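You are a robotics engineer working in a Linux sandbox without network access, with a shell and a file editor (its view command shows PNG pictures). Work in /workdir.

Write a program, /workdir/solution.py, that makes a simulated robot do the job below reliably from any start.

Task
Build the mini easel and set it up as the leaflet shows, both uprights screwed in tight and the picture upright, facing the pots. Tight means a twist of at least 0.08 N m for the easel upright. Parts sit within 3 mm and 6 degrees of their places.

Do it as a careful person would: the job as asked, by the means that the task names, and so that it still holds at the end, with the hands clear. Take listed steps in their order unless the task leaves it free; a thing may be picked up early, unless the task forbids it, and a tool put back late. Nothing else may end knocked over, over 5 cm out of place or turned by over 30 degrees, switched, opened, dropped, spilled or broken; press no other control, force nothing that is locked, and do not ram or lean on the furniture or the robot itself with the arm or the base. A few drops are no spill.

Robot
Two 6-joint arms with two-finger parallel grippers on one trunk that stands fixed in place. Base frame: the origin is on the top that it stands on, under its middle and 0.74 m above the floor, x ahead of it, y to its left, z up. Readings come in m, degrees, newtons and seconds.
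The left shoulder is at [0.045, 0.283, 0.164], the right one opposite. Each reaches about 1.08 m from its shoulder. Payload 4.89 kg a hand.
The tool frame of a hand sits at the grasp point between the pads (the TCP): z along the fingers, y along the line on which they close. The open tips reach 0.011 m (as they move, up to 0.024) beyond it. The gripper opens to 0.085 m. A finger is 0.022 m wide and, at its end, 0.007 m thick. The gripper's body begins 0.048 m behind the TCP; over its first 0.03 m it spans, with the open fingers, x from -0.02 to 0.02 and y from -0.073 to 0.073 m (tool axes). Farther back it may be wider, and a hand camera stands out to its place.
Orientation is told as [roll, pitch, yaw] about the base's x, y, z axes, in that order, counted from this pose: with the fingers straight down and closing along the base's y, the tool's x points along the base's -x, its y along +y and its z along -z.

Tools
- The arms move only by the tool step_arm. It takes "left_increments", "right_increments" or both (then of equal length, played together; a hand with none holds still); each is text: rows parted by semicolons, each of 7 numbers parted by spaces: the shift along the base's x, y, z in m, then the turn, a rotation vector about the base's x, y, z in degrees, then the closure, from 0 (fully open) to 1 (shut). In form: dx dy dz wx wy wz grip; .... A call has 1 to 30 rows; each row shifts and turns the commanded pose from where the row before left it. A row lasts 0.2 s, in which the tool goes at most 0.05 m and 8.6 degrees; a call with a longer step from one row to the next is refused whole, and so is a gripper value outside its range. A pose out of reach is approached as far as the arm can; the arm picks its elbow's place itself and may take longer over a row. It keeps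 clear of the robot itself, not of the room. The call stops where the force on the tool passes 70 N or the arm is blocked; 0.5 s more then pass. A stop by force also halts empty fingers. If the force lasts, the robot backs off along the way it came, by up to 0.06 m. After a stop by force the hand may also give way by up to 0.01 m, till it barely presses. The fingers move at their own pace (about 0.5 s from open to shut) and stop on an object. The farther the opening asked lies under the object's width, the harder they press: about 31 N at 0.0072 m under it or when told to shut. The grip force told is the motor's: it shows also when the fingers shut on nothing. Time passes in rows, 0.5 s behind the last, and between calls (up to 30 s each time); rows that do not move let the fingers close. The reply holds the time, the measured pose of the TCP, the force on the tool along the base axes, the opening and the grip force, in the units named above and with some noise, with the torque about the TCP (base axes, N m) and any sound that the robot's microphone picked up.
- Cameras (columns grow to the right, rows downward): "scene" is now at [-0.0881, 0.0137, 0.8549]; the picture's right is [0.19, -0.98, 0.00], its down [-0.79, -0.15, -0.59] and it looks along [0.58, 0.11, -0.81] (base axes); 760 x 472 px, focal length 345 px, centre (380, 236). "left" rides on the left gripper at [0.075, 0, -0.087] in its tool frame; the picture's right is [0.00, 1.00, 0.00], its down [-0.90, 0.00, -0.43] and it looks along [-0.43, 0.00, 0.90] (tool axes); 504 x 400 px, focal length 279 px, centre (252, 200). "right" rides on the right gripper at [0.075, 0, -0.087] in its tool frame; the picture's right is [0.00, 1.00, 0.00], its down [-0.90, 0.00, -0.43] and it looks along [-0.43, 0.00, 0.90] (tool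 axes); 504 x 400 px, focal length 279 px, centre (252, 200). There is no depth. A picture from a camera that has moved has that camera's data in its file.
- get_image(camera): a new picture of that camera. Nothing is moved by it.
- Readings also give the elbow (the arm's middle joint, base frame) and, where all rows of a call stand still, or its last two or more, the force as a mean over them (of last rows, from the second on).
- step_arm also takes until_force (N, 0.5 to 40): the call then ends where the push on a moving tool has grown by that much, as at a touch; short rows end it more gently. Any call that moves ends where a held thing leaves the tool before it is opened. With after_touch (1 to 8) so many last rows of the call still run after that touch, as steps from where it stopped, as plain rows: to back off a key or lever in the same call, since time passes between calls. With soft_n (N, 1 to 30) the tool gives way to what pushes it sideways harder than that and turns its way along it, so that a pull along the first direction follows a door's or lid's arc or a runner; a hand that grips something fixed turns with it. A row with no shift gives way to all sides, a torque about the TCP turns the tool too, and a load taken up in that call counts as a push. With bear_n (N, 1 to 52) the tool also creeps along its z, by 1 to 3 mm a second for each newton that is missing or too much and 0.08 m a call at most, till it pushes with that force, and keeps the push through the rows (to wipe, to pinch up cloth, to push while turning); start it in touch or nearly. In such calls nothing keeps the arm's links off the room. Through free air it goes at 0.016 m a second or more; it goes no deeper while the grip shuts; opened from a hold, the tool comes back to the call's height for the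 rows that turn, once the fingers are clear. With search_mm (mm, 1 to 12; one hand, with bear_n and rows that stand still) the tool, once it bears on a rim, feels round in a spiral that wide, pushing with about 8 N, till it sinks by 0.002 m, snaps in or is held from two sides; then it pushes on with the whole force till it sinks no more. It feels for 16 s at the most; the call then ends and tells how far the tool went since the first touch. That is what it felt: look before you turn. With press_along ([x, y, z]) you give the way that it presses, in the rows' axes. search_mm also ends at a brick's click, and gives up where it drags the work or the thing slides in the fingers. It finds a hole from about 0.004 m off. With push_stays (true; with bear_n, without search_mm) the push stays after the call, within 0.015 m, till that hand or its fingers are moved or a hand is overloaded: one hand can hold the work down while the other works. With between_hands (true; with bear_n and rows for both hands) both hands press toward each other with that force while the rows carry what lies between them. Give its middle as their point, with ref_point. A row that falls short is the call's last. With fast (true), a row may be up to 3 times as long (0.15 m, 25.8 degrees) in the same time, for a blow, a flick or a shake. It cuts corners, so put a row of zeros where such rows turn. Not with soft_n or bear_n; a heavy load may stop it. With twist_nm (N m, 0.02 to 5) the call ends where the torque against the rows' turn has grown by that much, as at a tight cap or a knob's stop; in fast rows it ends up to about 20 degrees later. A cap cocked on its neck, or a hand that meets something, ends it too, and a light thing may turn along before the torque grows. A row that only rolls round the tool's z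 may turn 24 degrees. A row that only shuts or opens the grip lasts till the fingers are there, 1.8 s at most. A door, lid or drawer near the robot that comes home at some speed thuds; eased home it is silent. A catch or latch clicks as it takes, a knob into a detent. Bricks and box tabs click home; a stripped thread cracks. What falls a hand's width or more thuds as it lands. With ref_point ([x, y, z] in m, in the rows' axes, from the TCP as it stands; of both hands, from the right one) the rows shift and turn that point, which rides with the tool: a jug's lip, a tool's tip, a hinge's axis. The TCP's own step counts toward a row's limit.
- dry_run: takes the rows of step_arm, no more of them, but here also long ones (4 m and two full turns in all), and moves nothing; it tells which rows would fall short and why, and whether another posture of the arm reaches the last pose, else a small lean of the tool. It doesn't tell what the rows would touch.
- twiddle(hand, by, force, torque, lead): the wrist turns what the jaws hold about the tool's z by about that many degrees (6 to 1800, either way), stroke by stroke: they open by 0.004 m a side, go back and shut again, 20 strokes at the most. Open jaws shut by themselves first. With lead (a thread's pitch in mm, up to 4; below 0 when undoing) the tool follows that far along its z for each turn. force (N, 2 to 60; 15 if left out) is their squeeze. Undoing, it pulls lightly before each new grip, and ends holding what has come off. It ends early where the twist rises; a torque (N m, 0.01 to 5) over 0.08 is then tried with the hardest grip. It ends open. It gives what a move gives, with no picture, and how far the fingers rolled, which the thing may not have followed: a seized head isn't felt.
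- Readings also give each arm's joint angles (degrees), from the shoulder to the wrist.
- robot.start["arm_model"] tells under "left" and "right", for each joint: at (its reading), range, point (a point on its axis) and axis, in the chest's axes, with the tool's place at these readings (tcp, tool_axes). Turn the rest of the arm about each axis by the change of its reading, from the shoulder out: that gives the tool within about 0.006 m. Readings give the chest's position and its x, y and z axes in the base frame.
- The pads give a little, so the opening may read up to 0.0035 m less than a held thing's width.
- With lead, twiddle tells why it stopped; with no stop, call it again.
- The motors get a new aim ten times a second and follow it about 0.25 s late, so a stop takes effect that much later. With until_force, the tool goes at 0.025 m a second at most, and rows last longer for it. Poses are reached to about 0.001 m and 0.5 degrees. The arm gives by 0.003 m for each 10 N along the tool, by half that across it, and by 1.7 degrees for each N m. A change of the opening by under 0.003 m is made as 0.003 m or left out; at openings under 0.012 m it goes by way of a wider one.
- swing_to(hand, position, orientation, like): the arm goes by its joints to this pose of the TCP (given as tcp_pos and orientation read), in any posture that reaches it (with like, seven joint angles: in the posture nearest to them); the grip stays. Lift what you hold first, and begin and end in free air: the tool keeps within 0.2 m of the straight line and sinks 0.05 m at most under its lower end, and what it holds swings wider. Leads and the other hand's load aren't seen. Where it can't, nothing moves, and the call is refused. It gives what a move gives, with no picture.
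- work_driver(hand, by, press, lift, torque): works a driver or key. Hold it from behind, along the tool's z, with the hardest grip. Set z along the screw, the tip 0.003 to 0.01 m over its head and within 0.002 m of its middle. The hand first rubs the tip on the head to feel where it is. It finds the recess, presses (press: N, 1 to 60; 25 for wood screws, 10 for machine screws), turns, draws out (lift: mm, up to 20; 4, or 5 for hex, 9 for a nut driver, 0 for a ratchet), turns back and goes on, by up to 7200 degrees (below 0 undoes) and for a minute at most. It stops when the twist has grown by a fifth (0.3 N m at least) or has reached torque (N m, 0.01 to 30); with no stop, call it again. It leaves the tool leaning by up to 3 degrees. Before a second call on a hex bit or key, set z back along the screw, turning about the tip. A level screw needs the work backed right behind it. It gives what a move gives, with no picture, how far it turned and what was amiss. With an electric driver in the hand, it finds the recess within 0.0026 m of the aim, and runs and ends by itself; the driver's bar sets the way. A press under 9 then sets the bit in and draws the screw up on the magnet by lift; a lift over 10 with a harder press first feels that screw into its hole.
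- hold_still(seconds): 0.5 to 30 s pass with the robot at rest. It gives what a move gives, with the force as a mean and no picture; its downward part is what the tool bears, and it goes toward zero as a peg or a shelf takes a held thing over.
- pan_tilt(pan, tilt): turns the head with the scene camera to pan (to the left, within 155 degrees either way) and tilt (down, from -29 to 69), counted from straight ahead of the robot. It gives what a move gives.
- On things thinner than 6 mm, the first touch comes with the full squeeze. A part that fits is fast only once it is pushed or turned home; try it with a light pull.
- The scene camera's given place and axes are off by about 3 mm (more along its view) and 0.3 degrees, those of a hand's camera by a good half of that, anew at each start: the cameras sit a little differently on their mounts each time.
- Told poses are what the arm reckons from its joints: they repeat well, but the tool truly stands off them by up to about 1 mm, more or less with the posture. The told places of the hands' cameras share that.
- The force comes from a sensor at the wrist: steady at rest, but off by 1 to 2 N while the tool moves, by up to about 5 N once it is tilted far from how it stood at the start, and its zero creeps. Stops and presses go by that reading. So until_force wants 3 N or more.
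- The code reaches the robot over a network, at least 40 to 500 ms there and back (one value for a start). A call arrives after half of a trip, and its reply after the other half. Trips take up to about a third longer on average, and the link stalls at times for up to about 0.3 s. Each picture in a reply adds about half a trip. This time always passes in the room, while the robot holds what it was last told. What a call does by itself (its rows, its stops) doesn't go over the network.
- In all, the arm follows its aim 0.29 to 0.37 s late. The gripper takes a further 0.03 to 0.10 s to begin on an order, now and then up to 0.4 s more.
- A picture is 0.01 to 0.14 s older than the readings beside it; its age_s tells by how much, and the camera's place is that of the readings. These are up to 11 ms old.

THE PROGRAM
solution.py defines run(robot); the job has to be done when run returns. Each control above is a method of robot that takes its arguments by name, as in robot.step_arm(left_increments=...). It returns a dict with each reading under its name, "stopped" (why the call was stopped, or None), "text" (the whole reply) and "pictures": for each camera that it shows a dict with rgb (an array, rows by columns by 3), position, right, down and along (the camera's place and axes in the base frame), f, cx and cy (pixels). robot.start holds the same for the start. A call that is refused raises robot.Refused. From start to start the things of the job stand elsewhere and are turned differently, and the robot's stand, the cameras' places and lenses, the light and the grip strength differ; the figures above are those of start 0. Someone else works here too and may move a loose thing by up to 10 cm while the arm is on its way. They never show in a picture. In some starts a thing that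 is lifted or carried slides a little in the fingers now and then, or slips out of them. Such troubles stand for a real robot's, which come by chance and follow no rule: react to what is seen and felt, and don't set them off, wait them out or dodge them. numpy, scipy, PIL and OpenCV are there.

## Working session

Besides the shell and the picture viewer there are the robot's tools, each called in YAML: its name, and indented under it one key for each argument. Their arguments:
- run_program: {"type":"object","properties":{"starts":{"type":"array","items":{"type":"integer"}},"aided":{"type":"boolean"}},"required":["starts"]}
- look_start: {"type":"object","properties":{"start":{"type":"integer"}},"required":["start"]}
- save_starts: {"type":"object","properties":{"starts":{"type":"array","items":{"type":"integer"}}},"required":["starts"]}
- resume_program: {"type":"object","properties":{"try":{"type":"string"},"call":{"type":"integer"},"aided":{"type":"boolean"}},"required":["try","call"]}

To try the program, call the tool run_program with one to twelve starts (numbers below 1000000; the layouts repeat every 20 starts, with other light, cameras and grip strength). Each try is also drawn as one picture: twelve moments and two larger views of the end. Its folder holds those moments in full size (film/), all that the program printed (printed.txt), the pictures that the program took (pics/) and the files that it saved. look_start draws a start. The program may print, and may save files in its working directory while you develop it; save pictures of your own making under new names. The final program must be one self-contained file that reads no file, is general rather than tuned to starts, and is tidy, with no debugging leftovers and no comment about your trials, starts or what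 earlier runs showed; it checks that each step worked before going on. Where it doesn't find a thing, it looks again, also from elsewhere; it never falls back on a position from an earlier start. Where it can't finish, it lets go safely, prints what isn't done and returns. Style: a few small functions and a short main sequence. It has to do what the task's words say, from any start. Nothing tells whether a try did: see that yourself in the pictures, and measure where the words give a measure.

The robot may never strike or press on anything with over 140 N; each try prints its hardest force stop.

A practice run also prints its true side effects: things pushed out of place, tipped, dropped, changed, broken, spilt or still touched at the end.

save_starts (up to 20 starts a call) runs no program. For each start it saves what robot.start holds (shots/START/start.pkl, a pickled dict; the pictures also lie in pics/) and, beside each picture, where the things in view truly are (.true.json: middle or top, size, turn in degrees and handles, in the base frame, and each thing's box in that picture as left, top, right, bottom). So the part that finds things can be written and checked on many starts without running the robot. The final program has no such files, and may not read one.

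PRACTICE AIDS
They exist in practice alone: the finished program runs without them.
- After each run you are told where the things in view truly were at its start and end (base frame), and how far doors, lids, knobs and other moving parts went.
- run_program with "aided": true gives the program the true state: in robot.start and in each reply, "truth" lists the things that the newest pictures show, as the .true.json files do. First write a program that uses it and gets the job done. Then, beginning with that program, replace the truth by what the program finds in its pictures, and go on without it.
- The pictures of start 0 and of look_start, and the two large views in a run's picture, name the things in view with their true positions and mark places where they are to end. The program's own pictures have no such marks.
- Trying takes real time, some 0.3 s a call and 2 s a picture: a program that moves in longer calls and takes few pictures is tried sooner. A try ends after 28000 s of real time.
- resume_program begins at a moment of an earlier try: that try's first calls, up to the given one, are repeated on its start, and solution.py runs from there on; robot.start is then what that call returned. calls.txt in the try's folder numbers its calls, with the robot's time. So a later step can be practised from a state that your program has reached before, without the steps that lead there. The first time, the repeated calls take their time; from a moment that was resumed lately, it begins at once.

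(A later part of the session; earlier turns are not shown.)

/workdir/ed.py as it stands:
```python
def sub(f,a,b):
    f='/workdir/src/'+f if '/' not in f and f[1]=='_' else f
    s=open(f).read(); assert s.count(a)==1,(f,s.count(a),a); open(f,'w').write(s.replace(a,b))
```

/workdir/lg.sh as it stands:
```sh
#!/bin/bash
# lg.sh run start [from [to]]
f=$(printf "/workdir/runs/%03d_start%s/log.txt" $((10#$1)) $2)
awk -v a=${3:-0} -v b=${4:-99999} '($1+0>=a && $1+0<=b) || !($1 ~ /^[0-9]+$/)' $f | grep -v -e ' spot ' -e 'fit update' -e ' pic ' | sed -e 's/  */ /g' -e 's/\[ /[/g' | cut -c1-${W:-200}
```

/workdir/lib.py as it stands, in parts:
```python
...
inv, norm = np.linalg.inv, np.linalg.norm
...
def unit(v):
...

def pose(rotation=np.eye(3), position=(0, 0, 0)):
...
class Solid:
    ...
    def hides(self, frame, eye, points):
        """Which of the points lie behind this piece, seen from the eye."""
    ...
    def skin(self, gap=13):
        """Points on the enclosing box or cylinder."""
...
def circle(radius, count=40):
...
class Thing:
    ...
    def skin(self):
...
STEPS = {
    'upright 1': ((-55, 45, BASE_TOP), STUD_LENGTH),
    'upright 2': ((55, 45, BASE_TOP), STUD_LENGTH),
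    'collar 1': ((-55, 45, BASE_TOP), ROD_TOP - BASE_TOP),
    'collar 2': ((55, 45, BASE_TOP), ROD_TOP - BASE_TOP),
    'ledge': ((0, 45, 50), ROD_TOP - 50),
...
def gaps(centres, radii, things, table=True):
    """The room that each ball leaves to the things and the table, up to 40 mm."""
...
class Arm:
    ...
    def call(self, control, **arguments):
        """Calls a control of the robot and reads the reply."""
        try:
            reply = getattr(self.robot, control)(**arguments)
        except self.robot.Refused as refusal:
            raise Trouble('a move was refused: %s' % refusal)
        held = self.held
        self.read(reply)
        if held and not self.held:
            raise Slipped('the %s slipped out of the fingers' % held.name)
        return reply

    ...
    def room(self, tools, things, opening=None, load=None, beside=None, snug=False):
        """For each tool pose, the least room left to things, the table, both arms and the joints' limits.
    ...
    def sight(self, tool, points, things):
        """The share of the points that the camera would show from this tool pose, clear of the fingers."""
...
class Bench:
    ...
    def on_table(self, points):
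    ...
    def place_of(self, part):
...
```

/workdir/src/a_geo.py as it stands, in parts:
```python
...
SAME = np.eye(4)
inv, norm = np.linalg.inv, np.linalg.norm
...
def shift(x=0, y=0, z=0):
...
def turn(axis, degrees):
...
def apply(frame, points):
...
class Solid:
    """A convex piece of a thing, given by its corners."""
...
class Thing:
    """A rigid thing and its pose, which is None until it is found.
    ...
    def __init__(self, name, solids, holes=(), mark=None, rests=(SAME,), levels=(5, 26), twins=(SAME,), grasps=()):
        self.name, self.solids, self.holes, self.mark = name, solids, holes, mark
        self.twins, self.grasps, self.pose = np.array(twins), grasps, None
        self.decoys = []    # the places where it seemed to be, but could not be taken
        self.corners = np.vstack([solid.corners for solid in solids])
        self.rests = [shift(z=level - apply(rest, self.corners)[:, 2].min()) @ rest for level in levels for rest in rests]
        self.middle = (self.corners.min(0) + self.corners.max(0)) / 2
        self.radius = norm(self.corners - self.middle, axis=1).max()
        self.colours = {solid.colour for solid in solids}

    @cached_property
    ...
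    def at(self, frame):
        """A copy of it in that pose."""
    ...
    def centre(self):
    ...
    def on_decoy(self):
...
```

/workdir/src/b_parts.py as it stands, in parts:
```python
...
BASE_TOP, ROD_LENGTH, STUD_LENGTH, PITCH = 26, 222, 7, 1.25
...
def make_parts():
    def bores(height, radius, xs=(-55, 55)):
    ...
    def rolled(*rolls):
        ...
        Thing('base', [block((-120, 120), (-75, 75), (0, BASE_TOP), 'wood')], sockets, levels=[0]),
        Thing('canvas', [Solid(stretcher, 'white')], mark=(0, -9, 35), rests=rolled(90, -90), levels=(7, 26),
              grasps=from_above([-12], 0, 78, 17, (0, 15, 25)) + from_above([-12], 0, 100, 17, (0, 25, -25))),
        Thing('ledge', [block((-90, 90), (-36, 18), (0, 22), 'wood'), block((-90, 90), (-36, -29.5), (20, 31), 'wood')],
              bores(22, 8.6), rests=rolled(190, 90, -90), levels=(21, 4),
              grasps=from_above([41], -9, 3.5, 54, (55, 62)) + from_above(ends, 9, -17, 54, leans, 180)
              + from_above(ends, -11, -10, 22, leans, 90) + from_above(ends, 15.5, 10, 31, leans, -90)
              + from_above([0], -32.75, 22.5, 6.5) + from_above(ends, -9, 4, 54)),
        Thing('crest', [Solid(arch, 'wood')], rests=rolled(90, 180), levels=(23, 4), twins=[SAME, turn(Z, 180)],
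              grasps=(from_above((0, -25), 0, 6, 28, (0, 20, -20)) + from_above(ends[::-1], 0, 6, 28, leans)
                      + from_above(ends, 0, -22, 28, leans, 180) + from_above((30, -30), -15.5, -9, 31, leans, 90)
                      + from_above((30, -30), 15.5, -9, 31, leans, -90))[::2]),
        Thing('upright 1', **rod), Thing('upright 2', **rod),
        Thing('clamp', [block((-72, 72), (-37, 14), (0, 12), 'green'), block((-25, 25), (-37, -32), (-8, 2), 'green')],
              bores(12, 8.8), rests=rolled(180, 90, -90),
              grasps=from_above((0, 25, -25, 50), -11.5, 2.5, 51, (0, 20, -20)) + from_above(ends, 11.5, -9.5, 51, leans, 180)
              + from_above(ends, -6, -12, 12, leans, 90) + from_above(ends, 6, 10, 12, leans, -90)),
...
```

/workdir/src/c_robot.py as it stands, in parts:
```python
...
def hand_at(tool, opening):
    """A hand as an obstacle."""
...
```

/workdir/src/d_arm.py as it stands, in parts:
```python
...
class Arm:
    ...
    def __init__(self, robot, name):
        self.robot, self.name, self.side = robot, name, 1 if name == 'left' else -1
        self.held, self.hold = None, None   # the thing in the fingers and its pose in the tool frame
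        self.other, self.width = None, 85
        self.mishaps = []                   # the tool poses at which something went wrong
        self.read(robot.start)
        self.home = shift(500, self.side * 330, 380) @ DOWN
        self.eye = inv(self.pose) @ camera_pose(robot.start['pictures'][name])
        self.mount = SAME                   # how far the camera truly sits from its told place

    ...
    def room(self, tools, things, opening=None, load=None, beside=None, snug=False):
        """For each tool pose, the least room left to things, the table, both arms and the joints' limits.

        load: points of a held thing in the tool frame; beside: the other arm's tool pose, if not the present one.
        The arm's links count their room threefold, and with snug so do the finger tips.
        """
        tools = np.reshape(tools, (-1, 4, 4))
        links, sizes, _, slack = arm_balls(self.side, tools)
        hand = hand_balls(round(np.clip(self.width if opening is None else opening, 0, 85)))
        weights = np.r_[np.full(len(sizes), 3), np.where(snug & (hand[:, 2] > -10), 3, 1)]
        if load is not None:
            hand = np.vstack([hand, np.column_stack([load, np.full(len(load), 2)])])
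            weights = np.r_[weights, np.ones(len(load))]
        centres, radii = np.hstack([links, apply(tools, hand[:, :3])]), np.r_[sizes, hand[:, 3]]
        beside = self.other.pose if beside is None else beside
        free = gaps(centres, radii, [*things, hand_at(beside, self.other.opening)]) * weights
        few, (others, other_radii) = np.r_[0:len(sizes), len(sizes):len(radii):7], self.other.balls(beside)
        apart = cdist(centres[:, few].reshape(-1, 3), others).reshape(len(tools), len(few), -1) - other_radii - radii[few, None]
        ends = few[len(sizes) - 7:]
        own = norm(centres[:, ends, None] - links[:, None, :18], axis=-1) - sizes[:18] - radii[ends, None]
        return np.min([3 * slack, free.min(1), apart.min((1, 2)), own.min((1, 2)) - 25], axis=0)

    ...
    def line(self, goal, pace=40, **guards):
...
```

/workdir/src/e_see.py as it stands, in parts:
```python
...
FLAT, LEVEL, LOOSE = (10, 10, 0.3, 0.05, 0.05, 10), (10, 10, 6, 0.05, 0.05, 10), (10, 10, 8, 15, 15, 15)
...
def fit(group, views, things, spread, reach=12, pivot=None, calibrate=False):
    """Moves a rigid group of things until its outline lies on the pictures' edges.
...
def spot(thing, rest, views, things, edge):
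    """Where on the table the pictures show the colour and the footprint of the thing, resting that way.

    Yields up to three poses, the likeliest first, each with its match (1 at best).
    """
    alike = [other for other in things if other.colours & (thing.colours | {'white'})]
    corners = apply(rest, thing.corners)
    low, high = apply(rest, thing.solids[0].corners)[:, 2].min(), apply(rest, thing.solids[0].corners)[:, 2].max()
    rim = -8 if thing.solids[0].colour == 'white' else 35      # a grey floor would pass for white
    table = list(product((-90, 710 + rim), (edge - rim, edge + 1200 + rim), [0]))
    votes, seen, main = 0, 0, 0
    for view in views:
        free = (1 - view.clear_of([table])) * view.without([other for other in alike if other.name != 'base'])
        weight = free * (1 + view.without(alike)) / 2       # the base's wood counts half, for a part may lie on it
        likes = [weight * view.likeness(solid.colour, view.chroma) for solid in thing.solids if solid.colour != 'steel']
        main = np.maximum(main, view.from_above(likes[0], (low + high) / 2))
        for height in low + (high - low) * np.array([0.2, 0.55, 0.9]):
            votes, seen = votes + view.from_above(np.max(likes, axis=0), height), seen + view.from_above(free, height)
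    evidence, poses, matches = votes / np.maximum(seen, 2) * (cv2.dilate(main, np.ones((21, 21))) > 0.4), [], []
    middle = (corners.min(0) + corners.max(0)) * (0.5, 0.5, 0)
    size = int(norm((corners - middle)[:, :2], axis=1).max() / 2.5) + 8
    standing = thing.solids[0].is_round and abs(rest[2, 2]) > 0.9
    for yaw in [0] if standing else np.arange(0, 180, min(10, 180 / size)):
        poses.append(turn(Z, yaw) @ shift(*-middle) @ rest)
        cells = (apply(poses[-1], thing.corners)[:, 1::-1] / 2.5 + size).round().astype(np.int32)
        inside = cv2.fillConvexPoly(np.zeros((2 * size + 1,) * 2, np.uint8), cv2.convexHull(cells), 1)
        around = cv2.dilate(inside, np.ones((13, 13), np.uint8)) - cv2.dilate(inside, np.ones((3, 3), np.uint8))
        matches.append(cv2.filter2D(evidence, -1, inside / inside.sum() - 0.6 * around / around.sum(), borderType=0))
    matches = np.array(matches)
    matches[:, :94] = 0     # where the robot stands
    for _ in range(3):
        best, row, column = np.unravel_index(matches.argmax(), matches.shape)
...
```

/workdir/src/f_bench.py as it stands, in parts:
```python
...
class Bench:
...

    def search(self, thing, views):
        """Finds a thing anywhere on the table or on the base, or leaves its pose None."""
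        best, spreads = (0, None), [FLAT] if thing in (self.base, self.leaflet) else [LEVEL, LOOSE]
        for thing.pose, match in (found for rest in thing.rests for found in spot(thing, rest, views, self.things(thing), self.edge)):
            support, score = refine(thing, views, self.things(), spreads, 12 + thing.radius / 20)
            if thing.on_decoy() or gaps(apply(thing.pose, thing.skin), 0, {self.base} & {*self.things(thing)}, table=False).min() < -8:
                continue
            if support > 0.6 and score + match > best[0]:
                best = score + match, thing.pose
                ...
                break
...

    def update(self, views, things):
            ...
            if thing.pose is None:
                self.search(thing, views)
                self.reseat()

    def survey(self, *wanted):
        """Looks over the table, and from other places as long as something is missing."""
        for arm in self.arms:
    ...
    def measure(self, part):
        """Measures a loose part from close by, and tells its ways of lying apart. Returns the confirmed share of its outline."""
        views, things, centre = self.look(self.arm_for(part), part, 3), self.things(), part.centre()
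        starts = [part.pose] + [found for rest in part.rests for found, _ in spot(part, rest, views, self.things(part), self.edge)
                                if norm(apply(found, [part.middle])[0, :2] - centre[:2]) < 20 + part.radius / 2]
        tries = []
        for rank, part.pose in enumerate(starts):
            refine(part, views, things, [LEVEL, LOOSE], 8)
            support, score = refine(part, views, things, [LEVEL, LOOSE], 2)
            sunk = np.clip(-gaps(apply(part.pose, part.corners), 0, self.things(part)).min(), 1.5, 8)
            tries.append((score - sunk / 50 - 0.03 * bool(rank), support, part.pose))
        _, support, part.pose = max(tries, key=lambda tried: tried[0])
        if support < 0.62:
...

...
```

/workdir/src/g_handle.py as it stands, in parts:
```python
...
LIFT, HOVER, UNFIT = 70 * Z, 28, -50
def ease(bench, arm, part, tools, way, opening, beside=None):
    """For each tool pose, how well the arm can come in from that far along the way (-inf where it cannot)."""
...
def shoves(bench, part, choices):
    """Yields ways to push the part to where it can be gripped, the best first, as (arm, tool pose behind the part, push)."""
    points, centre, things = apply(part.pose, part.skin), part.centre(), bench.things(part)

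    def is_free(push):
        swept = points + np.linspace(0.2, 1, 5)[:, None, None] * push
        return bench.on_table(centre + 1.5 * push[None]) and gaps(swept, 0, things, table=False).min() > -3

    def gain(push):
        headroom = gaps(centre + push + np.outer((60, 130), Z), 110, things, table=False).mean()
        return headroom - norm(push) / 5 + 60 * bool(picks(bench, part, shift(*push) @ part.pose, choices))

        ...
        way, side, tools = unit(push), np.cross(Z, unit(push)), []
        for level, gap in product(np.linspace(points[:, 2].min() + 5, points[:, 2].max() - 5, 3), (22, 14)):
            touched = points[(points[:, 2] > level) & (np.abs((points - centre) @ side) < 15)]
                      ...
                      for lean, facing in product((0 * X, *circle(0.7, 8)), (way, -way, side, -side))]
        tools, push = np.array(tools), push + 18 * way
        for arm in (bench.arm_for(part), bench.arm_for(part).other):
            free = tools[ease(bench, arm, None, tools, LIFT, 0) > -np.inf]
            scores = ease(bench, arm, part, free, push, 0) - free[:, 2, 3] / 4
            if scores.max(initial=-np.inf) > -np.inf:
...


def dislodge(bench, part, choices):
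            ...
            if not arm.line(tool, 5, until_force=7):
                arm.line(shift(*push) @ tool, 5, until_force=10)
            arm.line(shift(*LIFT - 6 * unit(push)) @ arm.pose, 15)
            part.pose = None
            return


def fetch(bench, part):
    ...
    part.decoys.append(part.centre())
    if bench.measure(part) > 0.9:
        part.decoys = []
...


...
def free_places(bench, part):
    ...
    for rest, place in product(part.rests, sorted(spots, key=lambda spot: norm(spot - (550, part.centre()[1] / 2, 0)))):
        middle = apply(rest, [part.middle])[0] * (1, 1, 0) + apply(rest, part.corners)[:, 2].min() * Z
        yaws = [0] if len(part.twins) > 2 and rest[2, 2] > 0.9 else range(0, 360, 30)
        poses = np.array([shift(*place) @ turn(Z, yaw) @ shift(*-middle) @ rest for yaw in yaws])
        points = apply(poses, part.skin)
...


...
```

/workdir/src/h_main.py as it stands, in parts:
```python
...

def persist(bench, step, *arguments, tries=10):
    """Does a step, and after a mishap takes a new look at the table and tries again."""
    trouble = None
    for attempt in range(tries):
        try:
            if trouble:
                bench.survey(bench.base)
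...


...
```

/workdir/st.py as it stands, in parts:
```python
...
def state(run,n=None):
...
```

```bash
cd /workdir && cp -r src old/v030 && python3 - <<'E'
from ed import sub
sub('a_geo.py',"""        self.rests = [shift(z=level - apply(rest, self.corners)[:, 2].min()) @ rest for level in levels for rest in rests]
        self.middle = (self.corners.min(0) + self.corners.max(0)) / 2
""","""        self.middle = (self.corners.min(0) + self.corners.max(0)) / 2
        self.rests = [shift(*-apply(rest, [self.middle])[0, :2], -apply(rest, self.corners)[:, 2].min()) @ rest for rest in rests]
        self.lies = [shift(z=level) @ rest for level in levels for rest in self.rests]
""")
sub('a_geo.py',"""        self.decoys = []    # the places where it seemed to be, but could not be taken
""","""        self.decoys = []    # the places where it seemed to be, but could not be taken
        self.shoved = []    # the places that it was pushed toward
""")
sub('e_see.py',"""    middle = (corners.min(0) + corners.max(0)) * (0.5, 0.5, 0)
    size = int(norm((corners - middle)[:, :2], axis=1).max() / 2.5) + 8
""","""    size = int(norm(apply(rest, thing.corners)[:, :2], axis=1).max() / 2.5) + 8
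""")
sub('e_see.py',"""    corners = apply(rest, thing.corners)
    low, high""","""    low, high""")
sub('e_see.py',"poses.append(turn(Z, yaw) @ shift(*-middle) @ rest)","poses.append(turn(Z, yaw) @ rest)")
sub('f_bench.py',"""    def search(self, thing, views):
        \"\"\"Finds a thing anywhere on the table or on the base, or leaves its pose None.\"\"\"
""","""    def sunk(self, thing):
        \"\"\"Whether the thing's pose lies deep in the base, which is easily taken for a wooden part.\"\"\"
        return gaps(apply(thing.pose, thing.skin), 0, {self.base} & {*self.things(thing)}, table=False).min() < -8

    def blends(self, part):
        \"\"\"Whether the part has the base's colour and lies on it or against it.\"\"\"
        return 'wood' in part.colours and gaps(part.centre()[None], 0, [self.base], table=False)[0] < 30

    def on_base(self, part, views):
        \"\"\"The poses on the base in which the part's outline fits best.\"\"\"
        tries, things = [], self.things(part)
        for rest, x, y, yaw in product(part.rests, range(-45, 46, 15), range(-65, 70, 18), range(-30, 31, 15)):
            ghost = part.at(self.base.pose @ shift(x, y, BASE_TOP) @ turn(Z, yaw) @ rest)
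            if gaps(apply(ghost.pose, part.skin), 0, things).min() > -4:
                tries.append((fit([ghost], views, things, FLAT, 12)[1], ghost.pose))
        return [found for _, found in sorted(tries, key=lambda tried: -tried[0])[:8]]

    def search(self, thing, views):
        \"\"\"Finds a thing anywhere on the table by its colour, or leaves its pose None.\"\"\"
""")
sub('f_bench.py',"for thing.pose, match in (found for rest in thing.rests for","for thing.pose, match in (found for rest in thing.lies for")
sub('f_bench.py',"if thing.on_decoy() or gaps(apply(thing.pose, thing.skin), 0, {self.base} & {*self.things(thing)}, table=False).min() < -8:","if thing.on_decoy() or self.sunk(thing):")
sub('f_bench.py',"""                self.search(thing, views)
            if thing.pose is None:
                raise Trouble""","""                self.search(thing, views)
            if thing.pose is None and thing is not self.base and 'wood' in thing.colours:
                thing.pose = self.on_base(thing, views[-3:])[0]
            if thing.pose is None:
                raise Trouble""")
sub('f_bench.py',"""        starts = [part.pose] + [found for rest in part.rests for found, _ in spot(part, rest, views, self.things(part), self.edge)
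                                if norm(apply(found, [part.middle])[0, :2] - centre[:2]) < 20 + part.radius / 2]
        tries = []
        for rank, part.pose in enumerate(starts):
""","""        starts = [part.pose] + [found for rest in part.lies for found, _ in spot(part, rest, views, self.things(part), self.edge)
                                if norm(apply(found, [part.middle])[0, :2] - centre[:2]) < 20 + part.radius / 2]
        starts += self.on_base(part, views) if self.blends(part) else []
        tries = [(0, 0, None)]
        for rank, part.pose in enumerate(starts):
""")
sub('f_bench.py',"""            sunk = np.clip(-gaps(apply(part.pose, part.corners), 0, self.things(part)).min(), 1.5, 8)
            tries.append((score - sunk / 50 - 0.03 * bool(rank), support, part.pose))
""","""            overlap = np.clip(-gaps(apply(part.pose, part.corners), 0, self.things(part)).min(), 1.5, 8)
            if not self.sunk(part):
                tries.append((score - overlap / 50 - 0.03 * bool(rank), support, part.pose))
""")
sub('g_handle.py',"if bench.measure(part) > 0.9:","if bench.measure(part) > 0.9 and not bench.blends(part):")
sub('g_handle.py',"""        middle = apply(rest, [part.middle])[0] * (1, 1, 0) + apply(rest, part.corners)[:, 2].min() * Z
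""","")
sub('g_handle.py',"turn(Z, yaw) @ shift(*-middle) @ rest for yaw in yaws","turn(Z, yaw) @ rest for yaw in yaws")
sub('b_parts.py',"Thing('crest', [Solid(arch, 'wood')], rests=rolled(90, 180), levels=(23, 4), twins=[SAME, turn(Z, 180)],",
 "Thing('crest', [Solid(arch, 'wood')], bores(0, 8.5)[1::2], rests=rolled(90, 180), levels=(23, 4), twins=[SAME, turn(Z, 180)],")
E
grep -n "rests" src/*.py mock.py t4*.py t5*.py | grep -v "rests=" ; grep -n "def gaps" -A14 src/*.py; cat t49.py
```

```text
src/a_geo.py:160:    rests and levels: the ways in which it may lie and the heights over the table, the usual ones first;
src/a_geo.py:171:        self.rests = [shift(*-apply(rest, [self.middle])[0, :2], -apply(rest, self.corners)[:, 2].min()) @ rest for rest in rests]
src/a_geo.py:172:        self.lies = [shift(z=level) @ rest for level in levels for rest in self.rests]
src/f_bench.py:75:        for rest, x, y, yaw in product(part.rests, range(-45, 46, 15), range(-65, 70, 18), range(-30, 31, 15)):
src/g_handle.py:266:    for rest, place in product(part.rests, sorted(spots, key=lambda spot: norm(spot - (550, part.centre()[1] / 2, 0)))):
t51.py:32:        R=p.rests[rng.integers(len(p.rests))]; T=b.base.pose@(shift(rng.uniform(-170,170),rng.uniform(-120,130))@turn(Z,rng.uniform(0,360)) if k%2 else shift(rng.uniform(-110,110),rng.uniform(-70,10))@turn(Z,rng.choice([0,180])+rng.normal(0,25)))@shift(*-apply(R,[p.middle])[0])@R
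t54.py:8:for rest in p.rests:
src/c_robot.py:70:def gaps(centres, radii, things, table=True):
src/c_robot.py-71-    """The room that each ball leaves to the things and the table, up to 40 mm."""
src/c_robot.py-72-    room = np.minimum(centres[..., 2] - radii + (0 if table else 99), 40)
src/c_robot.py-73-    for thing in things:
src/c_robot.py-74-        near = norm(centres - thing.centre(), axis=-1) - radii < thing.radius + 40
src/c_robot.py-75-        if near.any():
src/c_robot.py-76-            distance = np.full(near.shape, np.inf)
src/c_robot.py-77-            distance[near] = np.min([solid.distance(thing.pose, centres[near]) for solid in thing.solids], axis=0)
src/c_robot.py-78-            room = np.minimum(room, distance - radii)
src/c_robot.py-79-    return room
src/c_robot.py-80-
src/c_robot.py-81-
src/c_robot.py-82-def glide(start, end, laps=0, pace=40):
src/c_robot.py-83-    """Poses from start to end, eased at both ends; the turn about the vertical may take extra laps."""
src/c_robot.py-84-    change = Rotation.from_matrix(end[:3, :3] @ start[:3, :3].T)
"""redo a measure offline: t49.py run.start:call:name ..."""
from t45 import *
for a in sys.argv[1:]:
    run,n,name=a.split(':'); n=int(n); b,p,V=measured(run,n,name); ev=pickle.load(open(rundir(run)+'/events.pkl','rb'))[0]
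    p.pose=[e for e in ev if e['n']==n and e['name']==name][0]['before']; b.look=lambda *a:V
    print(a,show(p.pose),'->',end=' '); print('%.2f'%b.measure(p),show(p.pose))
```

```bash
cd /workdir && python3 - <<'E'
from ed import sub
sub('g_handle.py',"""    points, centre, things = apply(part.pose, part.skin), part.centre(), bench.things(part)

    def is_free(push):
        swept = points + np.linspace(0.2, 1, 5)[:, None, None] * push
        return bench.on_table(centre + 1.5 * push[None]) and gaps(swept, 0, things, table=False).min() > -3
""","""    points, centre, things = apply(part.pose, part.skin), part.centre(), bench.things(part)
    heights = apply(part.pose, part.solids[0].corners)[:, 2]

    def is_free(push):
        swept = points + np.linspace(0.2, 1, 5)[:, None, None] * push
        new = all(norm(centre + push - aim) > 20 for aim in part.shoved)
        return new and bench.on_table(centre + 1.5 * push[None]) and gaps(swept, 0, things, table=False).min() > -3
""")
sub('g_handle.py',"np.linspace(points[:, 2].min() + 5, points[:, 2].max() - 5, 3)","np.linspace(heights.min() + 5, heights.max() - 5, 3)")
sub('g_handle.py',"""        tools, push = np.array(tools), push + 18 * way
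""","""        tools = np.array(tools)
""")
sub('g_handle.py',"scores = ease(bench, arm, part, free, push, 0) -","scores = ease(bench, arm, part, free, push + 18 * way, 0) -")
sub('g_handle.py',"""                arm.line(shift(*push) @ tool, 5, until_force=10)
            arm.line(shift(*LIFT - 6 * unit(push)) @ arm.pose, 15)
""","""                arm.line(shift(*push + 18 * unit(push)) @ tool, 5, until_force=10)
            arm.line(shift(*LIFT - 6 * unit(push)) @ arm.pose, 15)
            part.shoved.append(part.centre() + push)
""")
sub('d_arm.py',"""        self.mishaps = []                   # the tool poses at which something went wrong
""","""        self.mishaps = []                   # the tool poses at which something went wrong
        self.daring = 0                     # how much of its margin round things the arm gives up
""")
sub('d_arm.py',"free = gaps(centres, radii, [*things, hand_at(beside, self.other.opening)]) * weights","free = gaps(centres, radii, [*things, hand_at(beside, self.other.opening)]) * weights + self.daring")
sub('h_main.py',"""def persist(bench, step, *arguments, tries=10):
    \"\"\"Does a step, and after a mishap takes a new look at the table and tries again.\"\"\"
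    trouble = None
    for attempt in range(tries):
        try:
""","""def persist(bench, step, *arguments, tries=14):
    \"\"\"Does a step, and after a mishap takes a new look at the table and tries again, at last with narrower margins.\"\"\"
    trouble = None
    for attempt in range(tries):
        for arm in bench.arms:
            arm.daring = np.clip(attempt - 2, 0, 6)
        try:
""")
E
./lib.sh; cat src/c_robot.py | sed -n 1,68p; (python3 t49.py 030.307:322:crest 030.307:333:crest 030.307:344:crest & python3 t49.py 030.312:349:crest 030.312:360:crest 030.312:370:crest >/tmp/o2; wait; cat /tmp/o2)
```

```text
# ---------------------------------------------------------------- the robot's own shape

@lru_cache(None)
def hand_solids(opening):
    """Pads, finger linkages and palm in the tool frame."""
    y, tip = opening / 2, finger_tip(opening)
    solids = []
    for side in (-1, 1):
        pad = product((-11, 11), (y, y + 7.5), (tip - 37.5, tip))
        back = [(x, y + out, tip - up) for x in (-13.5, 13.5) for out, up in ((7, 16), (2, 38), (2, 50), (31, 45), (32, 56))]
        link = [(x, out, z) for x in (-19.5, 19.5) for out, z in
                ((y + 2, tip - 41), (y + 13, tip - 40), (y + 32, tip - 54), (62 + y / 7, -60 - y / 2), (62, -93), (7, -80))]
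        solids += [Solid(np.array(list(corners)) * (1, side, 1)) for corners in (pad, back, link)]
    return solids + [block((-20, 20), (-37, 37), (-95, -56)), block((-36, 36), (-37, 37), (-95, -68))]


@lru_cache(None)
def hand_balls(opening):
    """Balls (x, y, z, radius) that fill the hand, with a margin that grows away from the tips."""
    balls = []
    for solid in hand_solids(opening):
        ends = solid.corners[ConvexHull(solid.corners).simplices]
        shares = np.array([s for s in product(range(4), repeat=3) if sum(s) == 3]) / 3
        points = np.vstack([solid.corners, (shares @ ends).reshape(-1, 3)])
        points = points[np.unique((points // 9).astype(int), axis=0, return_index=True)[1]]
        points = np.unique(np.vstack([solid.corners, points]), axis=0)
        balls += [(*point, np.clip(-point[2] / 10, 1, 5)) for point in points]
    balls += [(0, 0, z, 43) for z in range(-180, -100, 15)]
    balls += [(82, 0, z, 21) for z in (-92, -103)] + [(x, 0, -115, 16) for x in (45, 62)]
    balls += [(-43, y, z, 18) for y in (-8, 8) for z in (-92, -108)]
    return np.array(balls)


def hand_at(tool, opening):
    """A hand as an obstacle."""
    return Thing('hand', hand_solids(round(np.clip(opening, 0, 85)))).at(tool)


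def arm_balls(side, tools):
    """For tool poses: the arm's ball centres, their radii, the wrist's roll and the joints' slack."""
    x, z = tools[:, :3, 0], tools[:, :3, 2]
    foot, wrist = np.array([60, side * 420, 164]), tools[:, :3, 3] - 242 * z
    away = np.hypot(*(wrist - foot)[:, :2].T)
    pan = np.arctan2(*(wrist - foot)[:, 1::-1].T) + side * np.arcsin(134 / np.maximum(away, 134))
    ahead = np.column_stack([np.cos(pan), np.sin(pan), 0 * pan])
    inward = -side * np.cross(Z, ahead)
    knuckle = unit(side * np.cross(inward, z))
    bend = wrist - 100 * knuckle
    fore = bend - 127 * inward
    out, up = ((fore - foot) * ahead).sum(1), (fore - foot)[:, 2]
    reach = np.hypot(out, up)
    lift = np.arctan2(out, up) - np.arccos(np.clip((425 ** 2 + reach ** 2 - 392 ** 2) / (850 * reach), -1, 1))
    upper = np.sin(lift)[:, None] * ahead + np.cos(lift)[:, None] * Z
    shoulder = foot + 138 * inward
    elbow = shoulder + 425 * upper
    tubes = [(shoulder + 20 * inward, shoulder - 60 * inward, 60, 3), (shoulder, shoulder + 100 * upper, 58, 5),
             (shoulder + 125 * upper, elbow, 50, 10), (elbow + 15 * inward, elbow - 131 * inward, 60, 4),
             (elbow - 131 * inward, fore, 56, 10), (fore - 20 * inward, bend, 44, 4),
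             (bend - 20 * knuckle, wrist, 44, 4), (wrist - 20 * z, wrist + 50 * z, 44, 3)]
    centres = np.stack([a + (b - a) * t for a, b, _, count in tubes for t in np.linspace(0, 1, count)], 1)
    radii = np.concatenate([[radius + 6] * count for _, _, radius, count in tubes])
    roll = np.degrees(np.arctan2((np.cross(x, knuckle) * z).sum(1), -(knuckle * x).sum(1)))
    square = np.degrees(np.arccos(np.abs((z * inward).sum(1)).clip(0, 1)))
    slacks = (805 - reach) / 2, (reach - 170) / 2, (away - 190) / 2, square - 22, 170 - np.abs(roll), 130 - np.degrees(np.abs(pan))
    return centres, radii, roll, np.min(slacks, axis=0)

030.307:322:crest (513.4 -116.5 23.4) yaw 4.9 lean 0.0 -> 1.00 (520.1 -25.3 25.5) yaw 91.3 lean 0.0
030.307:333:crest (517.9 -121.1 3.5) yaw 3.3 lean 0.0 -> 1.00 (520.3 -25.4 25.2) yaw 91.0 lean 0.0
030.307:344:crest (513.5 -121.4 3.5) yaw 3.5 lean 0.0 -> 1.00 (520.0 -30.4 25.0) yaw 91.4 lean 0.0
030.312:349:crest (448.5 -137.4 35.9) yaw 10.2 lean 90.0 -> 1.00 (468.1 -64.5 57.5) yaw 93.3 lean 178.2
030.312:360:crest (449.6 -167.2 14.0) yaw 179.8 lean 90.0 -> 1.00 (468.0 -64.5 57.8) yaw 93.3 lean 178.2
030.312:370:crest (449.6 -167.3 14.0) yaw 179.8 lean 90.0 -> 1.00 (468.1 -64.8 57.6) yaw 93.3 lean 178.4
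```

```bash
cd /workdir && for s in 300 301 302 304 305 306 308 313; do echo "== $s"; grep -h -E "TROUBLE|DROPP" runs/030_start$s/log.txt | cut -c1-90 | awk '{ $2=""; print }' | sed 's/TROUBLE//; s/out of the fingers//' | tr '\n' ';'; echo; done
```

```text
== 300
333  DROPPING tub (514.1 -32.0 65.5) y-149.6 l5.2;335   the tub slipped ;
== 301
164   the collar 2 has moved in the fingers;217  DROPPING ledge (393.4 -95.3 319.3) y97.1 l22.9;219   the ledge slipped ;300  DROPPING clamp (394.2 63.7 113.4) y-86.0 l7.5;302   the clamp slipped ;375  DROPPING beaker (572.0 22.5 139.0) y-177.6 l11.6;377   the beaker slipped ;394   the beaker cannot be built in as it is held;458  DROPPING tub (548.5 107.1 122.0) y-154.1 l0.6;460   the tub slipped ;477   the tub cannot be built in as it is held;
== 302
141  DROPPING collar 1 (471.7 -83.0 276.7) y-36.6 l0.3;143   the collar 1 slipped ;277  DROPPING clamp (598.6 -17.1 301.2) y98.5 l0.4;279   the clamp slipped ;333  DROPPING crest (610.8 58.4 298.3) y-59.7 l0.2;335   the crest slipped ;391  DROPPING beaker (557.6 -23.9 99.5) y173.4 l0.1;393   the beaker slipped ;436  DROPPING tub (459.9 148.4 145.4) y-141.7 l0.3;438   the tub slipped ;453   no grasp of the tub has room;469   the tub cannot be built in as it is held;
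== 304
155   the easel is not where it was;161   the easel is not where it was;167   the easel is not where it was;190   the easel is not where it was;279  DROPPING clamp (428.6 7.8 288.2) y89.5 l0.2;281   the clamp slipped ;389  DROPPING tub (485.1 145.0 119.5) y-76.8 l0.1;391   the tub slipped ;
== 305
193  DROPPING ledge (448.3 -81.7 276.3) y90.2 l0.2;195   the ledge slipped ;303  DROPPING crest (616.2 -73.0 292.9) y92.8 l0.1;305   the crest slipped ;
== 306
191  DROPPING ledge (274.3 -166.9 298.5) y90.8 l0.2;193   the ledge slipped ;264   the clamp slipped ;310  DROPPING crest (395.1 -46.5 276.6) y90.1 l0.2;312   the crest slipped ;330   the fingers missed the crest;341   no grasp of the crest has room;352   no grasp of the crest has room;382   the crest is not where it was;412   the crest is not where it was;445   the crest is not where it was;478   the crest is not where it was;560  DROPPING tub (557.1 105.6 76.4) y0.0 l0.1;562   the tub slipped ;580   the tub slipped ;
== 308
191  DROPPING ledge (422.5 -121.0 279.9) y89.3 l0.3;193   the ledge slipped ;323  DROPPING beaker (531.6 -75.5 138.0) y179.2 l0.2;325   the beaker slipped ;
== 313
88  DROPPING upright 2 (597.4 -27.3 82.7) y170.5 l0.1;90   the upright 2 slipped ;151   the collar 1 slipped ;170  DROPPING collar 1 (470.8 79.2 283.5) y-24.3 l0.2;172   the collar 1 slipped ;187   no grasp of the collar 1 has room;237   the easel is not where it was;243   the easel is not where it was;249   the easel is not where it was;273   the collar 2 has moved in the fingers;348   the canvas slipped ;394  DROPPING clamp (499.0 25.0 283.7) y-99.9 l0.4;396   the clamp slipped ;410   no grasp of the clamp has room;511  DROPPING tub (401.0 12.4 339.8) y50.8 l0.2;513   the tub slipped ;529   the tub slipped ;
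```

```bash
cd /workdir && W=200 ./lg.sh 030 304 146 168 | sed 's/_dropping<//' | cut -c1-190; W=200 ./lg.sh 030 313 231 238 | sed 's/_dropping<//' | cut -c1-190;  python3 ov.py 030.304:155 030.304:161 030.313:237 030.313:243 -a
```

```text
146 543.8 step r <genexpr> 13 [607.7 -99.5 111.2] [0.1 -15. 150.1] F [0.7 0.9 -0.6] op 39.6 
147 543.8 refine collar 2 ['143_right', '145_right', '147_right'] 1.00 1.99 (621.2 -106.4 0.0) y0.6 l0.0 mark 0.50 err [0.2 1.6 0. ]
147 543.8 refine collar 2 ['143_right', '145_right', '147_right'] 1.00 1.99 (621.2 -106.4 -0.0) y1.2 l0.0 mark 0.50 err [0.2 1.6 -0. ]
147 543.8 refine collar 2 ['143_right', '145_right', '147_right'] 1.00 1.99 (621.2 -106.4 0.0) y0.3 l0.0 mark 0.50 err [0.2 1.6 0. ]
147 543.8 refine collar 2 ['143_right', '145_right', '147_right'] 1.00 1.99 (621.2 -106.4 -0.0) y0.9 l0.0 mark 0.50 err [0.2 1.6 -0. ]
147 543.8 refine collar 2 ['143_right', '145_right', '147_right'] 0.41 0.89 (629.4 -110.7 14.3) y151.3 l79.2 mark 0.50 err [-2. 2.9 4.5]
147 543.8 refine collar 2 ['143_right', '145_right', '147_right'] 0.29 0.50 (608.3 -99.2 15.1) y-28.8 l85.5 mark 0.50 err [-2.3 3. 4.1]
147 543.8 refine collar 2 ['143_right', '145_right', '147_right'] 0.28 0.47 (621.4 -106.5 23.9) y-0.0 l0.0 mark 0.50 err [0.4 1.5 23.9]
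147 543.8 refine collar 2 ['143_right', '145_right', '147_right'] 0.29 0.50 (621.4 -106.5 23.9) y-0.1 l0.0 mark 0.50 err [0.4 1.5 23.9]
147 543.8 refine collar 2 ['143_right', '145_right', '147_right'] 0.14 0.38 (622.5 -118.4 48.6) y-47.3 l90.0 mark 0.50 err [-6.6 -1.5 36.6]
147 543.8 refine collar 2 ['143_right', '145_right', '147_right'] 0.15 0.38 (606.6 -101.8 49.7) y115.5 l90.0 mark 0.50 err [-6.1 -2.5 37.7]
148 551.3 step r <genexpr><fetch 14 [618.8 -95.1 96.9] [0.2 55.3 106.3] F [-2.9 -2.6 1.4] op 62.4 
149 551.3 fit find_again collar 2 ['149_right'] 0.89 1.37 (621.2 -106.5 -0.0) y1.2 l0.0 moved [0. -0. -0. -0. 0. 0.] err [0.2 1.5 -0. ] 
149 551.3 fit find_again collar 2 ['149_right'] 0.89 1.37 (621.2 -106.5 -0.0) y1.2 l0.0 moved [0. -0. -0. -0. 0. -0.] err [0.2 1.5 -0. ] 
150 553.1 step r line<close_in<fetch 3 [617.3 -96.3 75.4] [-0.2 54.8 106. ] F [-2.7 -2.3 1.5] op 62.4 
151 556.8 step r close_in<fetch 10 {'until_force': 7} [618.7 -96.7 26.4] [-0.2 54.8 106. ] F [-3. -2.7 1.6] op 62.4 
152 558.9 step r fingers<take<close_in<fe 1 [618.8 -96.3 26.5] [0. 55.1 106.1] F [-2.9 -2.6 1.5] op 41.6 
153 561.2 step r line<fetch 7 [618.3 -96.2 96.5] [-0.1 55.1 106.1] F [-2.7 -2.4 0.8] op 41.6 
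154 566.4 step r <genexpr> 20 [294.9 67.5 324.9] [0.1 55.1 29.5] F [1.2 0.6 -0.5] op 41.6 
155 566.4 fit measure_hold collar 2 ['155_right'] 0.97 1.46 (284.0 62.3 297.5) y-75.5 l0.5 moved [-1.5 -0.5 -0.8 -0.3 0.5 -0. ] err [-0.8 0.4 -0.5] 
155 566.4 fit measure_hold collar 2 ['155_right'] 0.97 1.45 (284.0 62.4 297.3) y-75.5 l0.5 moved [-0.1 0.1 -0.2 0. -0. -0. ] err [-0.9 0.4 -0.7] 
155 566.4 fit measure_easel base ['155_right'] 0.40 0.73 (443.7 7.4 -0.1) y89.2 l0.0 moved [3.8 -0.1 0. 0. -0. -0.2] err [2.7 -0.6 -0.1] 
155 566.4 fit measure_easel base ['155_right'] 0.40 0.73 (443.8 7.4 -0.1) y89.4 l0.0 moved [0.1 -0. 0. -0. -0. 0.2] err [2.8 -0.6 -0.1] 
155 566.4 TROUBLE the easel is not where it was
156 570.8 step r <genexpr><park 14 [541.4 -329.5 379. ] [0.1 12. 0.2] F [0.2 0.3 -0.4] op 41.6 
160 576.3 step r <genexpr> 14 [296.4 66.9 326.5] [0.3 54.5 30.3] F [0.9 1.2 -0.2] op 41.3 
161 576.3 fit measure_hold collar 2 ['161_right'] 0.98 1.46 (285.9 61.8 299.0) y-74.8 l0.2 moved [0.1 -0.1 0.2 -0.1 0.1 0. ] err [-1.1 0.7 -1. ] 
161 576.3 fit measure_hold collar 2 ['161_right'] 0.99 1.47 (285.9 61.7 299.0) y-74.8 l0.2 moved [0. -0.1 -0.1 -0. 0. 0. ] err [-1.1 0.7 -1. ] 
161 576.3 fit measure_easel base ['161_right'] 0.52 0.85 (443.6 5.9 -0.1) y89.1 l0.0 moved [2.3 -0. 0. 0. -0. -0.9] err [2.6 -2.1 -0.1] 
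161 576.3 fit measure_easel base ['161_right'] 0.52 0.85 (443.7 5.9 -0.1) y89.3 l0.0 moved [0.1 -0. 0. -0. -0. 0.1] err [2.7 -2.1 -0.1] 
161 576.3 TROUBLE the easel is not where it was
162 580.5 step r <genexpr><park 14 [541.4 -330.6 378.4] [0. 12. -0.3] F [0.5 0.6 -0.3] op 41.3 
166 586.0 step r <genexpr> 14 [296.3 66.7 324.7] [0.1 54.6 29.8] F [0.7 0.7 -0.4] op 41.3 
167 586.0 fit measure_hold collar 2 ['167_right'] 1.00 1.48 (285.7 61.7 296.9) y-75.2 l0.1 moved [-0.1 0.2 -0.3 0.1 -0.1 -0. ] err [-0.3 0.7 -1.1] 
167 586.0 fit measure_hold collar 2 ['167_right'] 1.00 1.48 (285.7 61.8 297.0) y-75.2 l0.1 moved [-0. 0.1 0.1 0. -0. -0. ] err [-0.3 0.7 -1. ] 
167 586.0 fit measure_easel base ['167_right'] 0.48 0.81 (443.8 6.0 -0.0) y89.2 l0.0 moved [2.6 -0. 0. 0. -0. -0.7] err [2.8 -2. -0. ] 
167 586.0 fit measure_easel base ['167_right'] 0.48 0.81 (443.8 6.0 -0.0) y89.2 l0.0 moved [0.1 -0. 0. -0. -0. 0.1] err [2.8 -2. -0. ] 
167 586.0 TROUBLE the easel is not where it was
168 590.1 step r <genexpr><park 14 [541.1 -330.3 379. ] [0.1 11.8 0. ] F [0.3 0.5 -0.4] op 41.3 
231 807.5 step r line<close_in<fetch 3 [397.1 -202.9 86.2] [-0.7 64.9 30.3] F [-2.2 0. 0.7] op 62.3 
232 811.1 step r close_in<fetch 9 {'until_force': 7} [397.6 -203.1 37.1] [0.9 65.1 31.7] F [-2. 0.2 0.7] op 62.3 
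233 813.0 step r fingers<take<close_in<fe 1 [397.6 -203.1 37.3] [0.9 65.1 31.7] F [-2. 0. 1.] op 44.4 
234 815.3 step r line<fetch 7 [397.4 -203.1 107.4] [0.9 65.1 31.7] F [-1.8 -0.8 0.3] op 44.4 
235 822.9 step r <genexpr> 30 [477.8 -326. 152.8] [0.1 2.6 -142.4] F [-1. 0.4 -0.7] op 43.2 
236 827.4 step r <genexpr> 18 [612.3 81.2 327.2] [1.4 64.9 -68.2] F [-0.8 1.6 -0.4] op 43.2 
237 827.4 fit measure_hold collar 2 ['237_right'] 0.80 1.17 (609.0 89.2 296.0) y-99.5 l0.2 moved [0.9 -3.9 -2.3 0.3 0.2 0. ] err [1. -1.8 -2. ] 
237 827.4 fit measure_hold collar 2 ['237_right'] 0.99 1.48 (608.7 88.7 296.9) y-99.5 l0.8 moved [-0.3 -0.5 0.8 0.6 0.3 0. ] err [0.7 -2.5 -1.1] 
237 827.4 fit measure_easel base ['237_right'] 0.44 0.77 (453.5 33.1 0.3) y-99.7 l0.0 moved [-0. 0. 0. 0. -0. 0.1] err [-0.5 0.2 0.3] 
237 827.4 fit measure_easel base ['237_right'] 0.44 0.77 (453.6 33.1 0.3) y-99.7 l0.0 moved [0. -0. -0. 0. 0. 0.] err [-0.4 0.2 0.3] 
237 827.4 TROUBLE the easel is not where it was
238 831.8 step r <genexpr><park 14 [541.7 -330.5 378.9] [-0.1 12.3 -0.1] F [0.3 0.1 -0.2] op 43.2 
```

View /workdir/view/a.png

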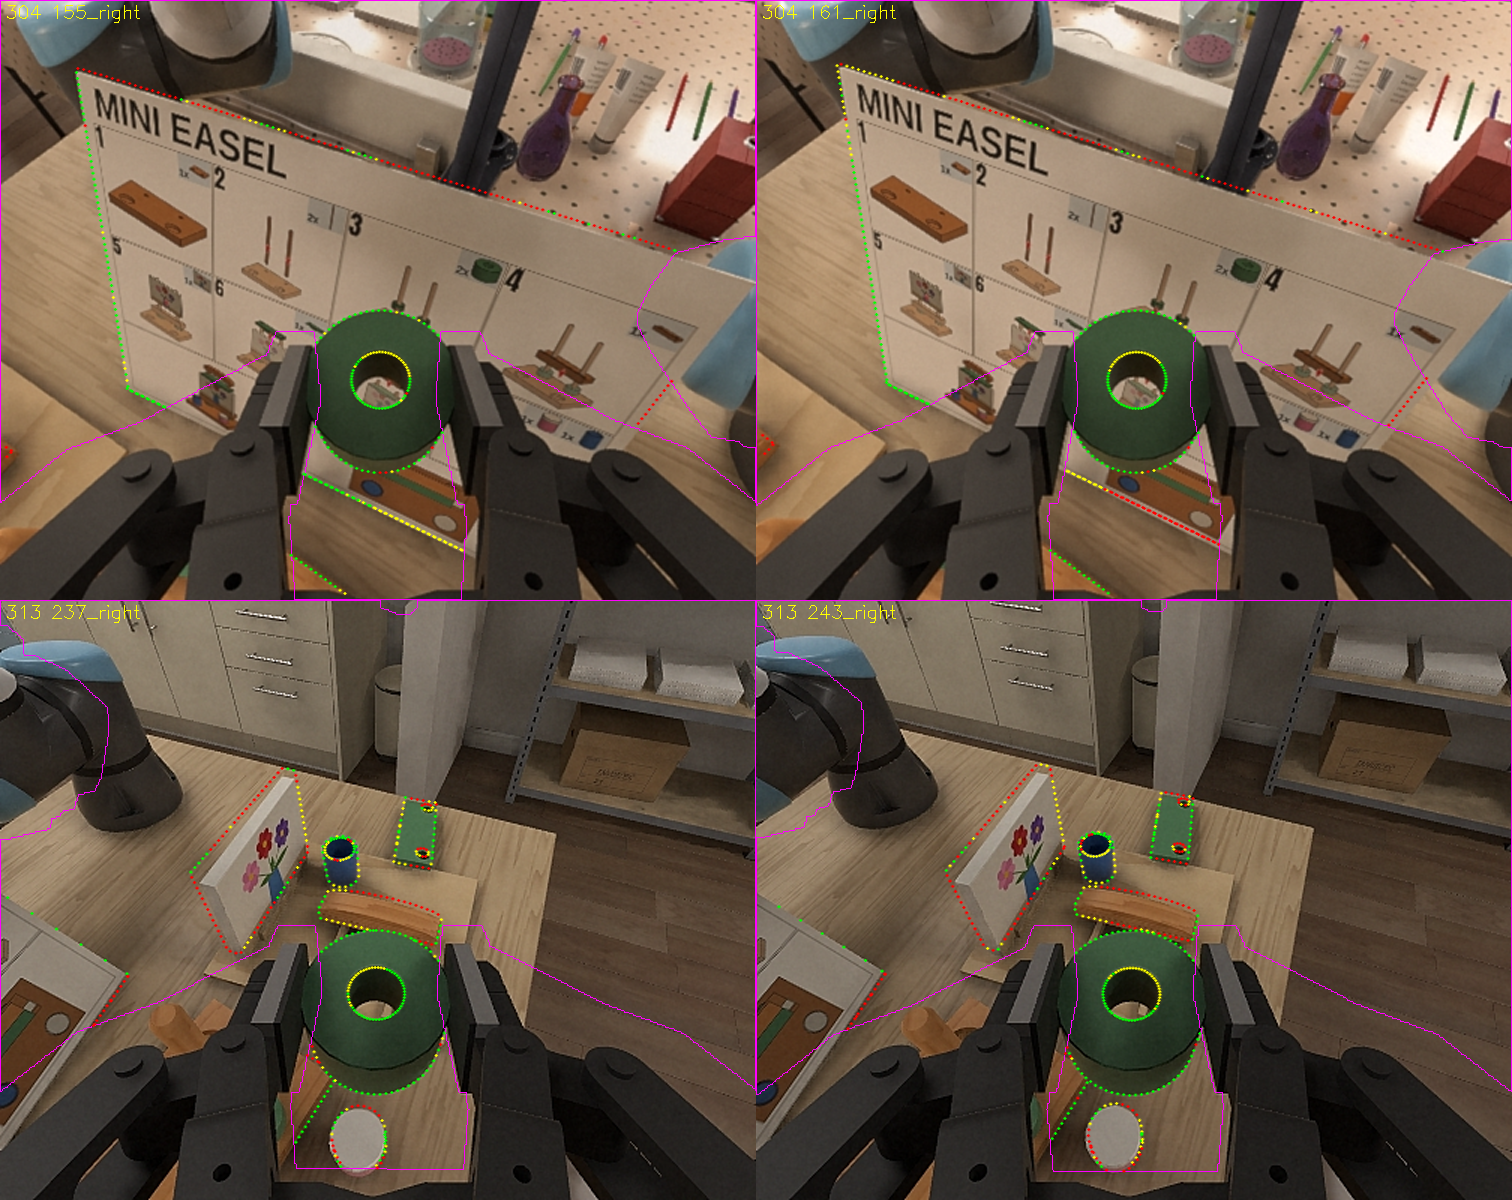

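```bash
cd /workdir && cat > t55.py <<'E'
"""why an aside pose was chosen: t55.py run.start call name side"""
from st import *
for a in sys.argv[1:]:
    run,n,name=a.split(':'); n=int(n); b,r,views,e=state(run,n); p=b.parts[name]
    key=[k for k in views if int(k.split('_')[0])==n][0]; side=int('right' in key); arm=b.arms[side]
    arm.pose=views[key]['tools'][side]; arm.held=p; arm.hold=inv(arm.pose)@p.pose; arm.opening=views[key]['openings'][side]; arm.width=0
    height=STEPS[name][1]; place=b.place_of(p)@p.twins@inv(arm.hold); home=place[np.argmin([norm(t[:3,:3]-arm.pose[:3,:3]) for t in place])]
    base=b.base; top=apply(base.pose, base.skin[base.skin[:, 2] == BASE_TOP][::4] + Z); out=[]
    for rise in (50,120):
        for step in (*circle(110,8),*circle(170,8)):
            tool=shift(*step+(height+rise)*Z)@home; eye=(tool@arm.eye)[:3,3]
            behind=base.solids[0].hides(base.pose,eye,eye+10*(apply(tool@arm.hold,p.skin)-eye)).mean()
            out.append((round(behind,2),round(arm.sight(tool,top,b.things()),2),round(arm.room(tool,b.things(p),load=apply(arm.hold,p.skin))[0]),tuple(tool[:3,3].round())))
    print(a,arm.pose[:3,3].round()); [print('  ',o) for o in sorted(out,key=lambda o:-o[1])[:9]]
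E
python3 t55.py "030.304:155:collar 2" "030.313:237:collar 2" | sed 's/np.float64//g'
```

```text
030.304:155:collar 2 [295.  68. 325.]
   ((0.42), (0.46), -239, ((530.0), (188.0), (326.0)))
   ((0.71), (0.38), -175, ((580.0), (68.0), (326.0)))
   ((0.39), (0.32), -284, ((530.0), (188.0), (396.0)))
   ((0.47), (0.22), -157, ((488.0), (146.0), (326.0)))
   ((0.76), (0.2), -221, ((580.0), (68.0), (396.0)))
   ((0.88), (0.11), -133, ((520.0), (68.0), (326.0)))
   ((0.39), (0.08), -204, ((488.0), (146.0), (396.0)))
   ((0.11), (0.05), -168, ((410.0), (178.0), (326.0)))
   ((0.0), (0.05), -187, ((410.0), (238.0), (326.0)))
030.313:237:collar 2 [612.  81. 327.]
   ((0.44), (0.46), 35, ((492.0), (-206.0), (329.0)))
   ((0.24), (0.46), 7, ((612.0), (-156.0), (329.0)))
   ((0.52), (0.31), 40, ((492.0), (-206.0), (399.0)))
   ((0.35), (0.31), 9, ((612.0), (-156.0), (399.0)))
   ((0.86), (0.26), 40, ((492.0), (-146.0), (329.0)))
   ((0.52), (0.25), 37, ((570.0), (-113.0), (329.0)))
   ((0.18), (0.25), 40, ((372.0), (-156.0), (329.0)))
   ((0.85), (0.15), 40, ((492.0), (-146.0), (399.0)))
   ((0.48), (0.14), 39, ((414.0), (-113.0), (329.0)))
```

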